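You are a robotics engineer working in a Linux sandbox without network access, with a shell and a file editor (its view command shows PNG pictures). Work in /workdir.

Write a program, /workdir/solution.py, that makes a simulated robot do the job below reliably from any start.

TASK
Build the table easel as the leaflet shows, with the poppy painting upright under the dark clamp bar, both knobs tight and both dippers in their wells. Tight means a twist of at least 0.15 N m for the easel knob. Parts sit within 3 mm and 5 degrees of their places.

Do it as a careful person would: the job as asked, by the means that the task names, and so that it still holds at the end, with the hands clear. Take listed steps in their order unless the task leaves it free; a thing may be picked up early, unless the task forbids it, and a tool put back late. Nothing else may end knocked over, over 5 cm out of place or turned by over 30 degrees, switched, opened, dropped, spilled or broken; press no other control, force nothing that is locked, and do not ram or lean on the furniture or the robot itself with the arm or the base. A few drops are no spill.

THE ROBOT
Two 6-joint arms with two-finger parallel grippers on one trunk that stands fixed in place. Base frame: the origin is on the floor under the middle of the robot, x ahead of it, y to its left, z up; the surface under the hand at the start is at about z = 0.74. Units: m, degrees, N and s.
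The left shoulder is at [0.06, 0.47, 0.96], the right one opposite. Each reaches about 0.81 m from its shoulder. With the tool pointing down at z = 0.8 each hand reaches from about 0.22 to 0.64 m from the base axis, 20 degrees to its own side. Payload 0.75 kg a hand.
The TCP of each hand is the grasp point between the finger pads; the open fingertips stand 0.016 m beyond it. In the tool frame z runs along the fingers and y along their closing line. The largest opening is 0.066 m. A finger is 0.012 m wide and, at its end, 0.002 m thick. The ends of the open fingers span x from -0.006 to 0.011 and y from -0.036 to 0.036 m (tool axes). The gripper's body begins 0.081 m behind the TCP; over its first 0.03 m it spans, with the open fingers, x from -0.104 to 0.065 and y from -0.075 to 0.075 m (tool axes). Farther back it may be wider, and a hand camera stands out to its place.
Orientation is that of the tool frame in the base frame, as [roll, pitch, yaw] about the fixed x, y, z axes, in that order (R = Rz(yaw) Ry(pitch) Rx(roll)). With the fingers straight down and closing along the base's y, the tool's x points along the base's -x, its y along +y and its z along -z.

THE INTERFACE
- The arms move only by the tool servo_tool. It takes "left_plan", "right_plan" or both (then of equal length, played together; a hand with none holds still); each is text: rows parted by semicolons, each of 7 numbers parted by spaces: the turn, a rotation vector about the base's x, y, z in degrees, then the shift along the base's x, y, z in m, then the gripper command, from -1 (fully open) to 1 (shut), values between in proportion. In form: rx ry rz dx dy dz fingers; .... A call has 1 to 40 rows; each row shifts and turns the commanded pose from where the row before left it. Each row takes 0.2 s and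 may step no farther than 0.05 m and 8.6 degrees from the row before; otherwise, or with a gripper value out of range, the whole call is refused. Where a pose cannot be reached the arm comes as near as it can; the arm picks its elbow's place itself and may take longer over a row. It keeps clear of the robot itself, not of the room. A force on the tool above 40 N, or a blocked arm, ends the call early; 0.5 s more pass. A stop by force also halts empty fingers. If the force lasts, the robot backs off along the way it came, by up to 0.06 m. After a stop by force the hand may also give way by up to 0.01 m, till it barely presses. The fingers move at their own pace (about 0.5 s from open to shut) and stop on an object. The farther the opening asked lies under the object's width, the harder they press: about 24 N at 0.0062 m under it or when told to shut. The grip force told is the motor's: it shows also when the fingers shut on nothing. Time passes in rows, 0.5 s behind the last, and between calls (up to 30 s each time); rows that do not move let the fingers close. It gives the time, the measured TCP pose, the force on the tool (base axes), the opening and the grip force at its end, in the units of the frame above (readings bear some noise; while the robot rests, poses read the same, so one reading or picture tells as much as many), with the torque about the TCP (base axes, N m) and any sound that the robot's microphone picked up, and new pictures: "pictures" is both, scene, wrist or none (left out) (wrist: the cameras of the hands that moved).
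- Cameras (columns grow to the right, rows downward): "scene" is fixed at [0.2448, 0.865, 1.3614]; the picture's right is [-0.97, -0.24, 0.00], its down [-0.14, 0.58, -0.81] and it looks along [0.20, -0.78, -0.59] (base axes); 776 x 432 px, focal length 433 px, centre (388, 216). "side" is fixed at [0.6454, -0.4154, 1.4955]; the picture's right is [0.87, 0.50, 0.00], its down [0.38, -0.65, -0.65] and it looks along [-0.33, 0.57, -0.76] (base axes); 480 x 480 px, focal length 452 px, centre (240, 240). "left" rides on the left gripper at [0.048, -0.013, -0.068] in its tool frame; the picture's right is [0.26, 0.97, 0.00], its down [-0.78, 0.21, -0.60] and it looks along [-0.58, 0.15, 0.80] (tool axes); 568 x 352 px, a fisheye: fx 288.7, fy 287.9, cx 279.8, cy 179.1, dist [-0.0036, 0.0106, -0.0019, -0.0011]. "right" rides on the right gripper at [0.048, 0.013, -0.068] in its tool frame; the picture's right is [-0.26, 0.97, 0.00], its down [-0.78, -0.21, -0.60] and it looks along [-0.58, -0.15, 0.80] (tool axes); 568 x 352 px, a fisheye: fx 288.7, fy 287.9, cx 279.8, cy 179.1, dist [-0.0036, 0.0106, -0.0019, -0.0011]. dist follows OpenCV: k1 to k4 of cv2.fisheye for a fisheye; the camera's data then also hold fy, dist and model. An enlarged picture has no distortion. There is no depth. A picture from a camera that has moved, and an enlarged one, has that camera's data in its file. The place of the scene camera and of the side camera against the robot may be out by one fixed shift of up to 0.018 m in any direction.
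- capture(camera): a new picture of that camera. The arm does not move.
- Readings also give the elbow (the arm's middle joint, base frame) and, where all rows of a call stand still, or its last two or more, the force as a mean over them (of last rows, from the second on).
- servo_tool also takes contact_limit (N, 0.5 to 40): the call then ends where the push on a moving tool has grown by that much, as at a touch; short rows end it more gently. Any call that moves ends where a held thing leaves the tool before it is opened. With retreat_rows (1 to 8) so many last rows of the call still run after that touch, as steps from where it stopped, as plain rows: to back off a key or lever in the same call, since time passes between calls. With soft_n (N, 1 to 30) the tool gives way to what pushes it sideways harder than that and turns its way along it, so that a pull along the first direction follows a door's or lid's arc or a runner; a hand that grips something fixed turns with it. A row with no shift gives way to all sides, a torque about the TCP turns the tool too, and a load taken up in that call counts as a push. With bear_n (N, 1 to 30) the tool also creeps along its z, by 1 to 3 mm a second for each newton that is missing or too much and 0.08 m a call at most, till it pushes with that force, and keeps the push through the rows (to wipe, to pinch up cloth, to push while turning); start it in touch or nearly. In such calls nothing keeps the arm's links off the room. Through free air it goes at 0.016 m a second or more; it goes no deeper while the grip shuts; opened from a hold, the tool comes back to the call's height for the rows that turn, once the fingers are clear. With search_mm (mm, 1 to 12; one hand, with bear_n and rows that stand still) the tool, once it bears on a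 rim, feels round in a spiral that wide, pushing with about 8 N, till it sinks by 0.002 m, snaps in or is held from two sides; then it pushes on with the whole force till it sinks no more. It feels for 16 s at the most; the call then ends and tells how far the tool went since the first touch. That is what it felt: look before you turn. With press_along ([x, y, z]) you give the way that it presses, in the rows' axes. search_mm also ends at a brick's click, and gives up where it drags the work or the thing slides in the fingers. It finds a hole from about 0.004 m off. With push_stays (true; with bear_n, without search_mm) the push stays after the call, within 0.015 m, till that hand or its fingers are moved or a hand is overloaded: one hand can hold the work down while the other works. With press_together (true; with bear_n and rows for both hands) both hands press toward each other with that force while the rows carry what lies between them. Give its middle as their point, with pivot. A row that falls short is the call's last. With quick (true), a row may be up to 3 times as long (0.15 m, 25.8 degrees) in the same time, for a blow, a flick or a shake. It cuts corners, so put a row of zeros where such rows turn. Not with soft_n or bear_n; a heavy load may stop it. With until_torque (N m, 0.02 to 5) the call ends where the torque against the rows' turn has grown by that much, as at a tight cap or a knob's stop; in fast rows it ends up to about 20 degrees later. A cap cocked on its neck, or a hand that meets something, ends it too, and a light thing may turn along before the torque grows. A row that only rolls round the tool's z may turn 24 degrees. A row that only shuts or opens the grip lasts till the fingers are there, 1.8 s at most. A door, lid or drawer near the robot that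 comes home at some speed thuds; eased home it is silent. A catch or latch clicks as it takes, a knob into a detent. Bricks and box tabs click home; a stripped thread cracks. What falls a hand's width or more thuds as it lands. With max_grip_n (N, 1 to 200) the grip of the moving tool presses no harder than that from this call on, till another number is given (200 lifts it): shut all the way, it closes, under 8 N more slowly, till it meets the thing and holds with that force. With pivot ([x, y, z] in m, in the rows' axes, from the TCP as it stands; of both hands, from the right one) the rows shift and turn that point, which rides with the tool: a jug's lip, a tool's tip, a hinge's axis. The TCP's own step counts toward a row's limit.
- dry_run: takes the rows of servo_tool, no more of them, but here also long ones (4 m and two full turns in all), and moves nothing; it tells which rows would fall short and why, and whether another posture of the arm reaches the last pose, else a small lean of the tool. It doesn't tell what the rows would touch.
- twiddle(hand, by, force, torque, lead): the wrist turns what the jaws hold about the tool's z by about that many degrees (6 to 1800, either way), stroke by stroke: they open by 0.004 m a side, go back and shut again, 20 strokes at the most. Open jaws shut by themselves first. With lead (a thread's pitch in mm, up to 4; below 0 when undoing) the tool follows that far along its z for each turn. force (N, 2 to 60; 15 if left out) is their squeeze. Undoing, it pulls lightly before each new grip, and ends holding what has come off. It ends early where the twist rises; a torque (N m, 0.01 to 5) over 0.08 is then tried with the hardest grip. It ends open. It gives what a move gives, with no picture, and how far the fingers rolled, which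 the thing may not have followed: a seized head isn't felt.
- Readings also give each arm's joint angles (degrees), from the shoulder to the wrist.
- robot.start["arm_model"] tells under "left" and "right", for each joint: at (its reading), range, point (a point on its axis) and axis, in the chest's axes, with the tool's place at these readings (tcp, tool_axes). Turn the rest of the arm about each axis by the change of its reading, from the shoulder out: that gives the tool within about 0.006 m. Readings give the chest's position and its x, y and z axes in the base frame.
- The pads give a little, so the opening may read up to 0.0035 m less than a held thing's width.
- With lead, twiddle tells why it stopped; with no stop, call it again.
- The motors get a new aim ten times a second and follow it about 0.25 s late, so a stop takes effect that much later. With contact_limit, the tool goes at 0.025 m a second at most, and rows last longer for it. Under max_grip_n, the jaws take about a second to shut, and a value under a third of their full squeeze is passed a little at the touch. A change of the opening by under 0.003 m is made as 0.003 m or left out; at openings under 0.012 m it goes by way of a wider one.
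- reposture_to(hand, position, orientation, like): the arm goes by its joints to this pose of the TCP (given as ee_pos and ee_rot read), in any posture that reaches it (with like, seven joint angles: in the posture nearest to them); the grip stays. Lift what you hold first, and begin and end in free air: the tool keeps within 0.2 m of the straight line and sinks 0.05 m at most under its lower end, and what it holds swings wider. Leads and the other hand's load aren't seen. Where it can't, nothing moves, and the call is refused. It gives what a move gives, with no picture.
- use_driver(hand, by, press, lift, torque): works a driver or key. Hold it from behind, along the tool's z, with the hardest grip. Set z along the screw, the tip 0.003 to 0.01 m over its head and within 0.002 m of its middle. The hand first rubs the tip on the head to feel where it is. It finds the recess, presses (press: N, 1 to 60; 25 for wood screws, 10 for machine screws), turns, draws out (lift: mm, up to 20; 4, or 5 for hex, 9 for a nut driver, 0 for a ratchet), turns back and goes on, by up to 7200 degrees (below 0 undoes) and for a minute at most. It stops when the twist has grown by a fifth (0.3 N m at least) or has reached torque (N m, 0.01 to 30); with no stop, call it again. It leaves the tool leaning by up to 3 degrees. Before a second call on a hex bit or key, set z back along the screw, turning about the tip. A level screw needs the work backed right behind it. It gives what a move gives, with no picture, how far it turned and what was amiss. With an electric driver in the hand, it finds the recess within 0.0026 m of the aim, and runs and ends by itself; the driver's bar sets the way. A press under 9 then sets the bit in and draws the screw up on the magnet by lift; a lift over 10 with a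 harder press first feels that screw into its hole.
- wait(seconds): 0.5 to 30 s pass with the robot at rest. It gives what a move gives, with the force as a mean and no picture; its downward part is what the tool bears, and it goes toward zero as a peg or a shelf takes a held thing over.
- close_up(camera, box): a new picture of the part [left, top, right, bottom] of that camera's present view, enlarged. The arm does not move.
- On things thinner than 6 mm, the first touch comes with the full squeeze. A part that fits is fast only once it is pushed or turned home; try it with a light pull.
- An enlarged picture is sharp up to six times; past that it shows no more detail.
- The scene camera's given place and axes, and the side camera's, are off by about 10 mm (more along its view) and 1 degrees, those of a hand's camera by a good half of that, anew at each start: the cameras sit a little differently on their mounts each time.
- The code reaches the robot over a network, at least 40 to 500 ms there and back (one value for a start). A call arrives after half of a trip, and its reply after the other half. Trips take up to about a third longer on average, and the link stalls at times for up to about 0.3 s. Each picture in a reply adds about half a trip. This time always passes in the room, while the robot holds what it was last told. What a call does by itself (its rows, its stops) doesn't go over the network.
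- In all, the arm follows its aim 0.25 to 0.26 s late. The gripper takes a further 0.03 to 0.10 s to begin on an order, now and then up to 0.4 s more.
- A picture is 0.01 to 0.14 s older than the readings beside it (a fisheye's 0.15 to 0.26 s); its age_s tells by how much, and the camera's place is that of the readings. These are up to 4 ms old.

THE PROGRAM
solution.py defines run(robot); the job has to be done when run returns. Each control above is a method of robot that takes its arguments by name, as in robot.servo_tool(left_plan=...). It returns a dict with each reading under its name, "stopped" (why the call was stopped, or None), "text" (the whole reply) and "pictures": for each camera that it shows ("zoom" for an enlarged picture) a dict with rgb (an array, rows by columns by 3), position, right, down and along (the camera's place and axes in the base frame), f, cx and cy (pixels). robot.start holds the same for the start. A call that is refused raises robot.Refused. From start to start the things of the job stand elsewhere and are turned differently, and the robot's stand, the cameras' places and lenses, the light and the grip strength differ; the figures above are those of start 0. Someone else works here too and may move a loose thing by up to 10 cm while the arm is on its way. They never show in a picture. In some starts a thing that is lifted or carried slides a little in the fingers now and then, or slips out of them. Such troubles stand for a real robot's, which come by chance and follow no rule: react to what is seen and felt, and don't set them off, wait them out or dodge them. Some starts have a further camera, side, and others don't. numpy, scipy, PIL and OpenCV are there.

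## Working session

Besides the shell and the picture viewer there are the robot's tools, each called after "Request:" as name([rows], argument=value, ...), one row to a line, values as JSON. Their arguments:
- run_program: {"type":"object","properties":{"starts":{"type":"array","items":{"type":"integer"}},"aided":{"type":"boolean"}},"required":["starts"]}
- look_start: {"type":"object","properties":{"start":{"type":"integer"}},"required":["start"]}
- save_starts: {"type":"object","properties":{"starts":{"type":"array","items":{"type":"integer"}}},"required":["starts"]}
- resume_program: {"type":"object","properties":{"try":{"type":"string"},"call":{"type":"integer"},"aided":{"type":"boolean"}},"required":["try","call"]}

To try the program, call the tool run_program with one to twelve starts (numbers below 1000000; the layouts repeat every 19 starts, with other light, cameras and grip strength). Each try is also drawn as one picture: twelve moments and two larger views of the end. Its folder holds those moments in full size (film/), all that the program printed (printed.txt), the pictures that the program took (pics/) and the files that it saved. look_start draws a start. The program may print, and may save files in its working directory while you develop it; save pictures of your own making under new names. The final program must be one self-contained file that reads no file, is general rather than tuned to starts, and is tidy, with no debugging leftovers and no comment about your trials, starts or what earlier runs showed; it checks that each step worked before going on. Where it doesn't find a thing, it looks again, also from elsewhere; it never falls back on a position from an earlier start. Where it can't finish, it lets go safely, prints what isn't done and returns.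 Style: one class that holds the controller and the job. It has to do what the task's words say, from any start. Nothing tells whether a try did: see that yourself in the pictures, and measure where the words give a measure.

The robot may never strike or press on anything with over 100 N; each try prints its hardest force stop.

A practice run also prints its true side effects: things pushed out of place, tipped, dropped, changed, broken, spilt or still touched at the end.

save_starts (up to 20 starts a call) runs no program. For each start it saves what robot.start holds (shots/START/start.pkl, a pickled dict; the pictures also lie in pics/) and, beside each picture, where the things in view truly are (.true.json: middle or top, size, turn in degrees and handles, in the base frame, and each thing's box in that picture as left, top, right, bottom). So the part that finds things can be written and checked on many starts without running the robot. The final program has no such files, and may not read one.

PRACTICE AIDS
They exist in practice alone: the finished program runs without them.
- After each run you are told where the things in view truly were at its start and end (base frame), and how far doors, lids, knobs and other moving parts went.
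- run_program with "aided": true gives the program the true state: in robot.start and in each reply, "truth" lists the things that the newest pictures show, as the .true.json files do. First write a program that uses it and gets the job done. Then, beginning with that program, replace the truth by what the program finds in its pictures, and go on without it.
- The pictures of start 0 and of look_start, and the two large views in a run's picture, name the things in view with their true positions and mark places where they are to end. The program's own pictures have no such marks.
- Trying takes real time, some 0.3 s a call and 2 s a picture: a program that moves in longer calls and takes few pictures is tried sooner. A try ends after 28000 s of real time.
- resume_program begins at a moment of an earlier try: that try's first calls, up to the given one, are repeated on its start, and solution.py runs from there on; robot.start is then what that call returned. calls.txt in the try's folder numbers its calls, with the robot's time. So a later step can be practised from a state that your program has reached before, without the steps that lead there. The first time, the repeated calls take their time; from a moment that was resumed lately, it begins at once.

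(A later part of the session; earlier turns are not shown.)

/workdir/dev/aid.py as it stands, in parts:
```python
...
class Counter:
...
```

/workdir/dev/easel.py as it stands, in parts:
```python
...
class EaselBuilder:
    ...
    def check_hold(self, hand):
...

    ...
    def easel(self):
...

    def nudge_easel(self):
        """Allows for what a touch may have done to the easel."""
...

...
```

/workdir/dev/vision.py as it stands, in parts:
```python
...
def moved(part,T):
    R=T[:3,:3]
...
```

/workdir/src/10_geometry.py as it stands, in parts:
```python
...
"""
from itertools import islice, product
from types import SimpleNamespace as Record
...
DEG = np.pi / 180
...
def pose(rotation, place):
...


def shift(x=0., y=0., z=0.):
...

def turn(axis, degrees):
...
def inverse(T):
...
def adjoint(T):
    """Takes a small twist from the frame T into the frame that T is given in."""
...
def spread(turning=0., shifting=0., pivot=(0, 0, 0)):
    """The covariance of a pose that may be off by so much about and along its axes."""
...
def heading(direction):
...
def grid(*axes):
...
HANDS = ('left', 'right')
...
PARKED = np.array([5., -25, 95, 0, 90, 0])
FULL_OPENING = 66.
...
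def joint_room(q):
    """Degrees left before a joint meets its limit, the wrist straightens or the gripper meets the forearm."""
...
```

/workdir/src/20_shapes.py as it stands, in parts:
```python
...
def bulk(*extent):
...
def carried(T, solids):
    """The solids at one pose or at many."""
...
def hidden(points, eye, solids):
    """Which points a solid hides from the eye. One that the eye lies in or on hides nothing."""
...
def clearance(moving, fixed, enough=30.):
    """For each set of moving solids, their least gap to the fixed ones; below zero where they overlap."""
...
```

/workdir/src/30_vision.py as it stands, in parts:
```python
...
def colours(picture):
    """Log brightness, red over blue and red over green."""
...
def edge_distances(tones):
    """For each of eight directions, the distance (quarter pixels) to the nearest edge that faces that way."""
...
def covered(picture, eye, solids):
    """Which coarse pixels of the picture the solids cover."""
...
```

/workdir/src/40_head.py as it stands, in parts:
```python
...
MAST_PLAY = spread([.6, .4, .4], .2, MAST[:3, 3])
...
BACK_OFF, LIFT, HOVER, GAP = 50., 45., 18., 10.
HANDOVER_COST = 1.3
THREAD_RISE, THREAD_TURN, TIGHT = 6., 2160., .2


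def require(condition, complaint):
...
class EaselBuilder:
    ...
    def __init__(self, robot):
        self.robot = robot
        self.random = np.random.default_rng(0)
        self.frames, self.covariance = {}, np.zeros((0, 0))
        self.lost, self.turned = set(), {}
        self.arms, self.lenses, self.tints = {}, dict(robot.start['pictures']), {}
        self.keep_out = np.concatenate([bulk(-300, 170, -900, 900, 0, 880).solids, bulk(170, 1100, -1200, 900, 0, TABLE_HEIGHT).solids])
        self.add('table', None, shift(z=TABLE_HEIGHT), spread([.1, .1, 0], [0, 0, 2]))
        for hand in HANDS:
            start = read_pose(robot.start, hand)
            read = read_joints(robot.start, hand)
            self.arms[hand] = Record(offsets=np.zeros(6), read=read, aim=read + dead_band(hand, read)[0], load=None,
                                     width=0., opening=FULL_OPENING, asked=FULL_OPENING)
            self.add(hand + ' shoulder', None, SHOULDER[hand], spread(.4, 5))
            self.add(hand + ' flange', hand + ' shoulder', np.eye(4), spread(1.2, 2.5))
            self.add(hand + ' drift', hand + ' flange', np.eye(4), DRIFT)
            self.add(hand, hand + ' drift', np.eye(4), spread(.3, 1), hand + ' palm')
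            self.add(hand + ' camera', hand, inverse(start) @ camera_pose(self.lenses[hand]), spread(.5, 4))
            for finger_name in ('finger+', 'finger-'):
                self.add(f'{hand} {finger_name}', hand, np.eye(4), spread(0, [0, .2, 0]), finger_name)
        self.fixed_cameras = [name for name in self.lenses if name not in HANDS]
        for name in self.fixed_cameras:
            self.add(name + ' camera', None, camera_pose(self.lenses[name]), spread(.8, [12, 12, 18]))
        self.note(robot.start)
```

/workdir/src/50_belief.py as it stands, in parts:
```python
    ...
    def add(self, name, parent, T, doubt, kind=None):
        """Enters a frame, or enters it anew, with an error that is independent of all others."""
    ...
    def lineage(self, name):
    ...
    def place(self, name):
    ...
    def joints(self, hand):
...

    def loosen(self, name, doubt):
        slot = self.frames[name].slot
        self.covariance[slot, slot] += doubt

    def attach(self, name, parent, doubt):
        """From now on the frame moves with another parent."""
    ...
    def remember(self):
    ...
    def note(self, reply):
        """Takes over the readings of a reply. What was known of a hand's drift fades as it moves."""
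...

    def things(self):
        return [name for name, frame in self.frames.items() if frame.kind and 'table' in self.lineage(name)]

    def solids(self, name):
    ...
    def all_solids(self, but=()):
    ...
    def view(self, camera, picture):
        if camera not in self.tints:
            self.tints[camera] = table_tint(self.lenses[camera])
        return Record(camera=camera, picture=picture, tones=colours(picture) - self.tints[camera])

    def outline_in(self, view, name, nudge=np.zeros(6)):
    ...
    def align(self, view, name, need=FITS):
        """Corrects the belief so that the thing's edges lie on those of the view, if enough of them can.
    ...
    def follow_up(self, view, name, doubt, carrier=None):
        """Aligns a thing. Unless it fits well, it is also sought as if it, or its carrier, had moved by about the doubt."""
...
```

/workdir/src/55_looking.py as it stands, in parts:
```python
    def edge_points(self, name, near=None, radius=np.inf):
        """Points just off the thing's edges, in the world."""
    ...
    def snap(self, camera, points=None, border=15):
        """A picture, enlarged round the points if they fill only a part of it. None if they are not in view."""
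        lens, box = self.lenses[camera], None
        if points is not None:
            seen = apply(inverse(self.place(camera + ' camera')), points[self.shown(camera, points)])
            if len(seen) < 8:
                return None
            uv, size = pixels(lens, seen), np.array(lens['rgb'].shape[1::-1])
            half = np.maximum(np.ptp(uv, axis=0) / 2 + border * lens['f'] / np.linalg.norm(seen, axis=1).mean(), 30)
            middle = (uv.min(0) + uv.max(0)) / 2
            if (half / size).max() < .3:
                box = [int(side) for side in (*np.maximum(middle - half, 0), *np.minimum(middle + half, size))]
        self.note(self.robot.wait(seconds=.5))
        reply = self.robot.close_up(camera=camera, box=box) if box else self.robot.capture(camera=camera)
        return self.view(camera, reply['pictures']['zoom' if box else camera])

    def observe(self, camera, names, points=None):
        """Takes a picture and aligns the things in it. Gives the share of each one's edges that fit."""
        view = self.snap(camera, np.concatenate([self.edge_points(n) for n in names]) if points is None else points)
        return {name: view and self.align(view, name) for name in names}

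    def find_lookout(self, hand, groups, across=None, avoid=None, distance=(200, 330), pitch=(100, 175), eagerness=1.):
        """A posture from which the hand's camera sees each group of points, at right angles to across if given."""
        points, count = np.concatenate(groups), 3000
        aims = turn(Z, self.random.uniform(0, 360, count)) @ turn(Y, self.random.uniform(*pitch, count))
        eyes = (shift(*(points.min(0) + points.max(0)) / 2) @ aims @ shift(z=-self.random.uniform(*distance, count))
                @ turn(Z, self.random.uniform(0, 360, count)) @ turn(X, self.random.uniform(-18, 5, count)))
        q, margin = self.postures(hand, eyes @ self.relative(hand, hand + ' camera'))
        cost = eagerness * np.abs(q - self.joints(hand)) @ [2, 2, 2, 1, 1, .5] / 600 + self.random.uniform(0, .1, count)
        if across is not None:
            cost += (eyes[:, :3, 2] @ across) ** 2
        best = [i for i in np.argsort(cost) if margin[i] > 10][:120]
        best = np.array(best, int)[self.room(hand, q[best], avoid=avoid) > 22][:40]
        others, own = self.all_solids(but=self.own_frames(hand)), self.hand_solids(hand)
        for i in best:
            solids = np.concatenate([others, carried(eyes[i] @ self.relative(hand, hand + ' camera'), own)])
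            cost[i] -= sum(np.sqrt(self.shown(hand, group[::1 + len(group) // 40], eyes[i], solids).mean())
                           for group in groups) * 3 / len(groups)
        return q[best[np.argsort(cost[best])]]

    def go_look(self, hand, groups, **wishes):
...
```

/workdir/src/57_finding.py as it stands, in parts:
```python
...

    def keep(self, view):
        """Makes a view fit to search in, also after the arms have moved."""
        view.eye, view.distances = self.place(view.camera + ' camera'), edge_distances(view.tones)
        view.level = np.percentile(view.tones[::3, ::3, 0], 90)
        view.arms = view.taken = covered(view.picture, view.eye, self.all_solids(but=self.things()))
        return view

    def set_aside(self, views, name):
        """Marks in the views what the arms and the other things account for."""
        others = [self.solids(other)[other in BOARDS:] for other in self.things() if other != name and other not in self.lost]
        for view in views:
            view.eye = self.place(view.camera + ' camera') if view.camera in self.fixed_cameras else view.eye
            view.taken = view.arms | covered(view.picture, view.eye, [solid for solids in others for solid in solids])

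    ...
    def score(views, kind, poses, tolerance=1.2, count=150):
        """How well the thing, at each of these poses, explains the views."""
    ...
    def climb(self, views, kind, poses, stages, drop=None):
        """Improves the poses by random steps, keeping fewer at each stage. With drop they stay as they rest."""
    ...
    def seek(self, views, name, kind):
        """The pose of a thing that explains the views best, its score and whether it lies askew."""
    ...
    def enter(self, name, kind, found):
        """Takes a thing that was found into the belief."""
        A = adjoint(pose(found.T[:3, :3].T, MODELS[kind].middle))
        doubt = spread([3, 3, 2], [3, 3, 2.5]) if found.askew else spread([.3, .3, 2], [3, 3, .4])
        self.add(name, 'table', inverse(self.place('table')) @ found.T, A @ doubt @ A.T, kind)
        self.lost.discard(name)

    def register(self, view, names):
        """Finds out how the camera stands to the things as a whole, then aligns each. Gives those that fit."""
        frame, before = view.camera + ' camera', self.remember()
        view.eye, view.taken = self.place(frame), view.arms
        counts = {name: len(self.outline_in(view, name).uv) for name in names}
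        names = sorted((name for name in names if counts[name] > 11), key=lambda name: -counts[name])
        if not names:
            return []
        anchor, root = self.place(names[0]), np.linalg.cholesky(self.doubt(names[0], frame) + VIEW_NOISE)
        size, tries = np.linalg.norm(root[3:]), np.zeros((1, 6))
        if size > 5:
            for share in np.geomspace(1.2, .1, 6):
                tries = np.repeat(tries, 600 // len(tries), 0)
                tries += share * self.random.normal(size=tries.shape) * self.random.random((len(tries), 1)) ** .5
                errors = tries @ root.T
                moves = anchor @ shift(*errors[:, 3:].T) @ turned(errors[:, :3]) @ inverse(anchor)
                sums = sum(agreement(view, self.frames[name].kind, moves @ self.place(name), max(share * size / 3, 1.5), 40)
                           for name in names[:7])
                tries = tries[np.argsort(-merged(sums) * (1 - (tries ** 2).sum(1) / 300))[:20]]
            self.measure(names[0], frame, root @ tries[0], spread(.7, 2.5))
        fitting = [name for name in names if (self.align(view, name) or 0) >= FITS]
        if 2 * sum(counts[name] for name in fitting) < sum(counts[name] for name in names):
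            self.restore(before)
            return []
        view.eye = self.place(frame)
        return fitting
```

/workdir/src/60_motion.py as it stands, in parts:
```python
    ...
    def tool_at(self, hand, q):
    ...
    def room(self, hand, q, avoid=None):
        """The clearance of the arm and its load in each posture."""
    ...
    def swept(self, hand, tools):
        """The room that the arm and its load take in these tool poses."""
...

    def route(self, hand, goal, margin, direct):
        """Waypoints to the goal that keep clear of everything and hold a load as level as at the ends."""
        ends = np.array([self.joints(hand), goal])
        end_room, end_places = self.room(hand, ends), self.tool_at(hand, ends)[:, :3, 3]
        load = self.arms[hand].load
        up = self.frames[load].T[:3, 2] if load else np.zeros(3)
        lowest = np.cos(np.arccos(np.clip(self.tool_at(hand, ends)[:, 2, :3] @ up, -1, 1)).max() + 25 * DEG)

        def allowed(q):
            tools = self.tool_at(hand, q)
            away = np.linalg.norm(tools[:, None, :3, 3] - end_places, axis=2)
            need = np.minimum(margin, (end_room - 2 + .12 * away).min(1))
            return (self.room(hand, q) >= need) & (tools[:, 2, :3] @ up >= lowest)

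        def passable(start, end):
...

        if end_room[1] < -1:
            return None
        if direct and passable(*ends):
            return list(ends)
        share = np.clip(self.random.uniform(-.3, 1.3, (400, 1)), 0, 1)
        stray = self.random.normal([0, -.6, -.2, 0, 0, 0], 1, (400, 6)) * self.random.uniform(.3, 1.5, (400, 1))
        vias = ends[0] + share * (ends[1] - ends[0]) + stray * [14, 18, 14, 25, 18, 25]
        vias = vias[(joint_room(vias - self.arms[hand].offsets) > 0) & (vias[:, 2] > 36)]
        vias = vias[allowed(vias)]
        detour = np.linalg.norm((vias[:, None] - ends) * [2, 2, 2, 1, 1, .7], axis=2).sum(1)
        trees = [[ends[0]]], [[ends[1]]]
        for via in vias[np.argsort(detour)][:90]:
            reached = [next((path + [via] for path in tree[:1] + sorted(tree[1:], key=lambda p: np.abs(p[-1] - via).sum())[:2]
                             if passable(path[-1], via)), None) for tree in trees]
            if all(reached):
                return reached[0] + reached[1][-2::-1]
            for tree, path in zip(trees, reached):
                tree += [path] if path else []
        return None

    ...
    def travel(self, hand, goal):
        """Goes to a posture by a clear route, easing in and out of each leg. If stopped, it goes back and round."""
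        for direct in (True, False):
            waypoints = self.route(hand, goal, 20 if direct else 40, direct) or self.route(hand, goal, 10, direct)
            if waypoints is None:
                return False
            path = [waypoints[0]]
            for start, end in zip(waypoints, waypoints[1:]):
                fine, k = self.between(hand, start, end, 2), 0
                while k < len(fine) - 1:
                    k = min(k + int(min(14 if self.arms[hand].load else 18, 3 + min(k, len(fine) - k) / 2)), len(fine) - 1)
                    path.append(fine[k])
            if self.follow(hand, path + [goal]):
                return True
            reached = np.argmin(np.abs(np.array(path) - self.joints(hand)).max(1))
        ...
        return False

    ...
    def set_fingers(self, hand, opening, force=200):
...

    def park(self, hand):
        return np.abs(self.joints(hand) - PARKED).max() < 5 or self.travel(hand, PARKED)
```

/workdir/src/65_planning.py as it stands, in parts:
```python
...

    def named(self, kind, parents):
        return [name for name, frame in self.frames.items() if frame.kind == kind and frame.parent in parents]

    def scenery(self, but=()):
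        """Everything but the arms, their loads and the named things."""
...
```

```bash
cd /workdir; mkdir -p old; cp -r src old/src_0300
python3 - <<'E'
import re
def sub(f,a,b,n=1):
    s=open(f).read(); assert s.count(a)>=1,(f,a); assert n==0 or s.count(a)==n,(f,a,s.count(a)); open(f,'w').write(s.replace(a,b))
f='src/50_belief.py'
sub(f,"        return Record(camera=camera, picture=picture, tones=colours(picture) - self.tints[camera])",
      "        return Record(camera=camera, frame=camera + ' camera', picture=picture, tones=colours(picture) - self.tints[camera])")
sub(f,"view.camera + ' camera'","view.frame",2)
sub(f,'''    def loosen(self, name, doubt):''','''    def blur(self, name, origin):
        """How far (one standard deviation) a corner of the thing may be from where it is believed to be."""
        corners = MODELS[self.frames[name].kind].solids.reshape(-1, 1, 3)
        J = np.concatenate([np.cross(np.eye(3), corners) * DEG, np.eye(3) + 0 * corners], 1)
        return np.sqrt(np.einsum('nik,ij,njk->n', J, self.doubt(name, origin), J).max())

    def loosen(self, name, doubt):''')
sub(f,'''    def things(self):
        return [name for name, frame in self.frames.items() if frame.kind and 'table' in self.lineage(name)]
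''','''    def things(self, on='table'):
        """The things at known places that stand on the table, or those of the easel."""
        return [name for name, frame in self.frames.items() if frame.kind and on in self.lineage(name) and name not in self.lost]

    def named(self, kind, parents):
        return [name for name, frame in self.frames.items() if frame.kind == kind and frame.parent in parents and name not in self.lost]
''')
s=open(f).read(); open(f,'w').write(s.rstrip('\n')+'\n\n')
f='src/55_looking.py'
s=open(f).read(); open(f,'w').write(s.lstrip('\n').rstrip('\n')+'\n\n')
sub(f,'''    def find_lookout(''','''    def sight(self, hand, name, doubt, carrier=None):
        """Follows a thing up with a hand's camera and, if that leaves it in doubt, with the fixed ones."""
        seen = False
        for camera in (hand, *self.fixed_cameras):
            view = self.snap(camera, None if camera == hand else self.edge_points(name), 40)
            seen |= bool(view) and self.follow_up(view, name, doubt, carrier)
            if seen and self.blur(name, hand) < 8:
                break
        return seen

    def find_lookout(''')
sub(f,'''    def observe(self, camera, names, points=None):
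        """Takes a picture and aligns the things in it. Gives the share of each one's edges that fit."""
        view = self.snap(camera, np.concatenate([self.edge_points(n) for n in names]) if points is None else points)
        return {name: view and self.align(view, name) for name in names}

''','')
sub(f,'''        self.note(self.robot.wait(seconds=.5))
''','''        self.note(self.robot.wait(seconds=.5))
        for hand in HANDS:
            self.check_hold(hand)
''')
f='src/57_finding.py'
s=open(f).read(); open(f,'w').write(s.lstrip('\n').rstrip('\n')+'\n\n')
sub(f,'''    def keep(self, view):
        """Makes a view fit to search in, also after the arms have moved."""
        view.eye, view.distances = self.place(view.camera + ' camera'), edge_distances(view.tones)
        view.level = np.percentile(view.tones[::3, ::3, 0], 90)
        view.arms = view.taken = covered(view.picture, view.eye, self.all_solids(but=self.things()))
        return view
''','''    def keep(self, view, views):
        """Adds a view to those that are searched. A hand's view gets a frame that stays when the arm moves on."""
        if view.camera in HANDS:
            view.frame = f'view {len(views)}'
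            self.add(view.frame, view.camera + ' camera', np.eye(4), np.zeros((6, 6)))
            self.attach(view.frame, 'table', np.zeros((6, 6)))
        view.distances, view.level = edge_distances(view.tones), np.percentile(view.tones[::3, ::3, 0], 90)
        view.arms = covered(view.picture, self.place(view.frame), self.all_solids(but=self.things()))
        views.append(view)
''')
sub(f,"for other in self.things() if other != name and other not in self.lost]","for other in self.things() if name not in self.lineage(other)]")
sub(f,"            view.eye = self.place(view.camera + ' camera') if view.camera in self.fixed_cameras else view.eye\n","            view.eye = self.place(view.frame)\n")
sub(f,'''        """Takes a thing that was found into the belief."""
        A = adjoint(pose(found.T[:3, :3].T, MODELS[kind].middle))
        doubt = spread([3, 3, 2], [3, 3, 2.5]) if found.askew else spread([.3, .3, 2], [3, 3, .4])
        self.add(name, 'table', inverse(self.place('table')) @ found.T, A @ doubt @ A.T, kind)
        self.lost.discard(name)
''','''        """Takes a thing that was found into the belief. It shares the error of the things that were seen with it."""
        A = adjoint(pose(found.T[:3, :3].T, MODELS[kind].middle))
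        doubt = spread([3, 3, 2], [3, 3, 2.5]) if found.askew else spread([.3, .3, 2], [3, 3, .4])
        anchor = next((other for other in ('base', *BOARDS) if other != name and other in self.things()), 'table')
        self.add(name, anchor, inverse(self.place(anchor)) @ found.T, A @ doubt @ A.T, kind)
        self.attach(name, 'table', spread([0, 0, 2], [30, 30, 0]) * (anchor == 'table'))
        self.lost.discard(name)

    def relocate(self, views, name):
        """Seeks a thing afresh and takes over what is found, unless its old place does as well. Tells whether it moved."""
        kind = name.rstrip(' 12')
        found = self.seek(views, name, kind)
        if name in self.things():
            kept = self.climb(views, kind, self.place(name)[None], [(1, 1.2)])
            if found.score < self.score(views, kind, kept)[0] + .03:
                return False
        self.enter(name, kind, found)
        for view in views:
            self.align(view, name)
        return True
''')
sub(f,'''        frame, before = view.camera + ' camera', self.remember()
''','''        frame, before = view.frame, self.remember()
''')
sub(f,'''        view.eye = self.place(frame)
        return fitting''','''        return fitting''')
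f='src/65_planning.py'
sub(f,'''    def named(self, kind, parents):
        return [name for name, frame in self.frames.items() if frame.kind == kind and frame.parent in parents]

''','')
E
cat > src/67_survey.py <<'E'
    # ------------------------------------------------------------ surveying

    def free_hands(self):
        return [hand for hand in HANDS if not self.arms[hand].load]

    def stand_aside(self, hand):
        """Parks an empty hand, wide open, where its arm hides least of the table from the fixed cameras."""
        points = np.transpose(grid(np.arange(280, 700, 40), np.arange(-450, 560, 40), [TABLE_HEIGHT + 20]))
        eyes = [self.place(camera + ' camera') for camera in self.fixed_cameras]
        mounts = np.concatenate([carried(eye, np.array(bulk(-40, 40, -40, 40, -60, 20).solids)) for eye in eyes])

        def hiding(q):
            solids = self.swept(hand, self.tool_at(hand, q[None]))
            return (sum(hidden(points, eye[:3, 3], solids).mean() for eye in eyes) + (clearance(solids[None], mounts)[0] < 20)
                    + np.abs(q - PARKED).sum() / 3000)

        postures = [np.r_[swing, fold, PARKED[3:]] for swing, fold in product((5, -25, -55), (PARKED[1:3], [-55, 115]))]
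        if any(self.park(hand, q) for q in sorted(postures, key=hiding)[:3]):
            self.set_fingers(hand, FULL_OPENING)

    def find_base(self):
        """Finds the base in one view, of a fixed camera or else of a hand. Gives the middles of the areas round it."""
        middle = np.transpose(grid([380, 480, 580], [-100, 50, 200], [TABLE_HEIGHT]))
        for cameras in (self.fixed_cameras, HANDS[:1], HANDS[1:], HANDS[:1]):
            views = []
            for camera in cameras:
                if camera not in HANDS or self.go_look(camera, [middle], distance=(330, 420), pitch=(135, 178), eagerness=0):
                    self.keep(self.snap(camera), views)
            finds = sorted(((self.seek([view], 'base', 'base'), view) for view in views), key=lambda find: -find[0].score)
            for found, view in finds:
                self.enter('base', 'base', found)
                if found.score > .48 and self.register(view, ['base']):
                    return self.place('base')[:3, 3] + [[-20, aside, 0] for aside in (270, 0, -270)]
                self.lost.add('base')
        require(False, 'the base was not found')

    def overlook(self):
        """The fixed cameras' views of each area, and the things that show in them but fit in none."""
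        views, shown, fitting = [], set(), set()
        area = np.transpose(grid([-200, -70, 70, 200], [-170, 0, 170], [0, 60]))
        for camera, middle in product(self.fixed_cameras, self.areas):
            view = self.snap(camera, middle + area)
            if view and not any(camera == other.camera and view.picture['f'] == other.picture['f'] for other in views):
                self.keep(view, views)
                fitting.update(self.register(view, self.things()))
                shown.update(name for name in self.things() if len(self.outline_in(view, name).uv) > 20)
        return views, shown - fitting

    def look_over(self, hand, views, names):
        """Adds two views of a hand's side of the table and of the named things there. Gives the things that fit in them."""
        near = [name for name in names if name in SOUGHT[2:] and (self.place(name)[1, 3] > self.areas[1, 1]) == (hand == 'left')]
        groups = [self.edge_points(hand + ' board'), self.edge_points('base')]
        groups += [np.concatenate([self.edge_points(name) for name in near])] * 2 if near else []
        sighted = set()
        for eagerness in (.5, -.3):
            if self.go_look(hand, groups, avoid=LOW_AIR, distance=(260, 380), pitch=(130, 178), eagerness=eagerness):
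                self.keep(self.snap(hand), views)
                fitting = self.register(views[-1], self.things())
                sighted.update(fitting)
                if not fitting:
                    views.pop()
        self.park(hand)
        return sighted

    def search(self, views, names):
        """Seeks things in the views, and adds views of the hands till each is also made out from close by."""
        sighted = set()
        for attempt in range(5):
            sighted -= {name for name in names if self.relocate(views, name)}
            names = [name for name in names if name not in sighted]
            for hand in self.free_hands() if names and attempt < 4 else ():
                sighted |= self.look_over(hand, views, names)
        self.lost.update(name for name in names if name in SOUGHT[2:])

    def bench(self):
        """The frame on the table between the boards: x along their row, y toward the back."""
        left, right = (self.place(board)[:3, 3] for board in BOARDS)
        return shift(*(left + right) / 2) @ turn(Z, heading(right - left))

    def survey(self):
        """Measures the grippers in their own cameras and finds all things. The arms then keep out of the space
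        behind and beside the boards, where the leaflet and other people's things are."""
        self.keep_out = np.r_[FURNITURE, LOW_AIR]
        for hand in HANDS:
            for opening in (FULL_OPENING, 40, 20):
                self.set_fingers(hand, opening)
                fingers = [hand + ' finger+', hand + ' finger-']
                view = self.snap(hand, np.concatenate([self.edge_points(name) for name in fingers]))
                for name in fingers:
                    self.align(view, name)
            self.stand_aside(hand)
        self.areas = self.find_base()
        self.add('mast', 'base', np.eye(4), MAST_PLAY)
        self.search(self.overlook()[0], SOUGHT)
        behind = carried(self.bench() @ shift(0, 180) @ turn(X, -25), np.array(bulk(-600, 600, 0, 50, 0, 290).solids))
        beside = [carried(self.place(board) @ shift(-275 * side), np.array(bulk(-130, 130, 0, 290, 0, 63).solids))
                  for board, side in BOARDS.items()]
        self.keep_out = np.concatenate([FURNITURE, behind, *beside])

    def review(self):
        """Seeks anew whatever is lost or no longer shows where it was."""
        for hand in self.free_hands():
            self.stand_aside(hand)
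        self.nudge_easel()
        views, missing = self.overlook()
        self.search(views, [name for name in ('base', *SOUGHT)
                            if name in self.lost or name in missing and self.frames[name].parent == 'table'])

E
python3 - <<'E'
def sub(f,a,b,n=1):
    s=open(f).read(); assert s.count(a)>=1,(f,a); assert n==0 or s.count(a)==n,(f,a,s.count(a)); open(f,'w').write(s.replace(a,b))
f='/workdir/src/40_head.py'
sub(f,'''HANDOVER_COST = 1.3
THREAD_RISE, THREAD_TURN, TIGHT = 6., 2160., .2
''','''HANDOVER_COST, RELAY_COST = 1.3, 2.5
THREAD_RISE, THREAD_TURN, FIRST_STROKE, TIGHT = 6., 2160., 105., .2
FURNITURE = np.concatenate([bulk(-300, 170, -900, 900, 0, 880).solids, bulk(170, 1100, -1200, 900, 0, TABLE_HEIGHT).solids])
LOW_AIR = np.array(bulk(170, 1100, -900, 900, 0, TABLE_HEIGHT + 180).solids)
SOUGHT = (*BOARDS, 'painting', 'ledge', 'clamp bar', 'post 1', 'post 2', 'head rail', 'dipper 1', 'dipper 2', 'knob 1', 'knob 2')
''')
sub(f,'''        self.lost, self.turned = set(), {}
''','''        self.lost, self.turned, self.tried = set(), {}, Counter()
''')
sub(f,'''        self.keep_out = np.concatenate([bulk(-300, 170, -900, 900, 0, 880).solids, bulk(170, 1100, -1200, 900, 0, TABLE_HEIGHT).solids])
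''','''        self.keep_out, self.areas, self.ranked_sites = FURNITURE, None, None
''')
sub('/workdir/src/10_geometry.py','from itertools','from collections import Counter\nfrom itertools')
f='/workdir/src/60_motion.py'
sub(f,'''    def route(self, hand, goal, margin, direct):
        """Waypoints to the goal that keep clear of everything and hold a load as level as at the ends."""
        ends = np.array([self.joints(hand), goal])
        end_room, end_places = self.room(hand, ends), self.tool_at(hand, ends)[:, :3, 3]
''','''    def route(self, hand, goal, margin, widening, direct):
        """Waypoints to the goal that hold a load as level as at the ends and keep a margin to everything.
        At the ends it may be less, but it has to widen from there."""
        ends = np.array([self.joints(hand), goal])
        end_room, end_tools = self.room(hand, ends), self.tool_at(hand, ends)
''')
sub(f,"np.clip(self.tool_at(hand, ends)[:, 2, :3] @ up, -1, 1)","np.clip(end_tools[:, 2, :3] @ up, -1, 1)")
sub(f,'''tools[:, None, :3, 3] - end_places, axis=2)
            need = np.minimum(margin, (end_room - 2 + .12 * away).min(1))''','''tools[:, None, :3, 3] - end_tools[:, :3, 3], axis=2)
            need = np.minimum(margin, (end_room - 2 + widening * away).min(1))''')
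sub(f,'''        vias = vias[(joint_room(vias - self.arms[hand].offsets) > 0) & (vias[:, 2] > 36)]
        vias = vias[allowed(vias)]
        detour = np.linalg.norm((vias[:, None] - ends) * [2, 2, 2, 1, 1, .7], axis=2).sum(1)
        trees = [[ends[0]]], [[ends[1]]]
        for via in vias[np.argsort(detour)][:90]:
''','''        vias = vias[(joint_room(vias - self.arms[hand].offsets) > 0) & (vias[:, 2] > 36)]
        vias = vias[np.argsort(np.linalg.norm((vias[:, None] - ends) * [2, 2, 2, 1, 1, .7], axis=2).sum(1))]
        exits, slack = self.postures(hand, np.concatenate([
            shift(z=rise) @ end_tools @ shift(z=-back) for rise, back in ((0, 50), (50, 0), (40, 40), (0, 110), (110, 0), (90, 90))]))
        vias, trees = np.r_[exits[slack > 0], vias], ([[ends[0]]], [[ends[1]]])
        for via in vias[allowed(vias)][:90]:
''')
sub(f,'''            waypoints = self.route(hand, goal, 20 if direct else 40, direct) or self.route(hand, goal, 10, direct)
            if waypoints is None:
''','''            routes = (self.route(hand, goal, *care, direct) for care in ((25 if direct else 45, .35), (20, .12), (10, .05)))
            waypoints = next(filter(None, routes), None)
            if waypoints is None:
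''')
sub(f,'''    def park(self, hand):
        return np.abs(self.joints(hand) - PARKED).max() < 5 or self.travel(hand, PARKED)
''','''    def park(self, hand, posture=PARKED):
        return np.abs(self.joints(hand) - posture).max() < 5 or self.travel(hand, posture)
''')
E
sed -n 1,5p src/65_planning.py; tail -3 src/65_planning.py | cat -A | cut -c1-80; tail -3 src/40_head.py | cat -A | cut -c1-80
```

```text
    # ------------------------------------------------------------ planning grips

    def scenery(self, but=()):
        """Everything but the arms, their loads and the named things."""
        return self.obstacles([*but, *(name for hand in HANDS for name in self.own_frames(hand))])
        best = max(tried + [best], key=lambda option: option.merit)$
        return best if best.merit > -np.inf else None$
$
            self.add(name + ' camera', None, camera_pose(self.lenses[name]), spr
        self.note(robot.start)$
$
```

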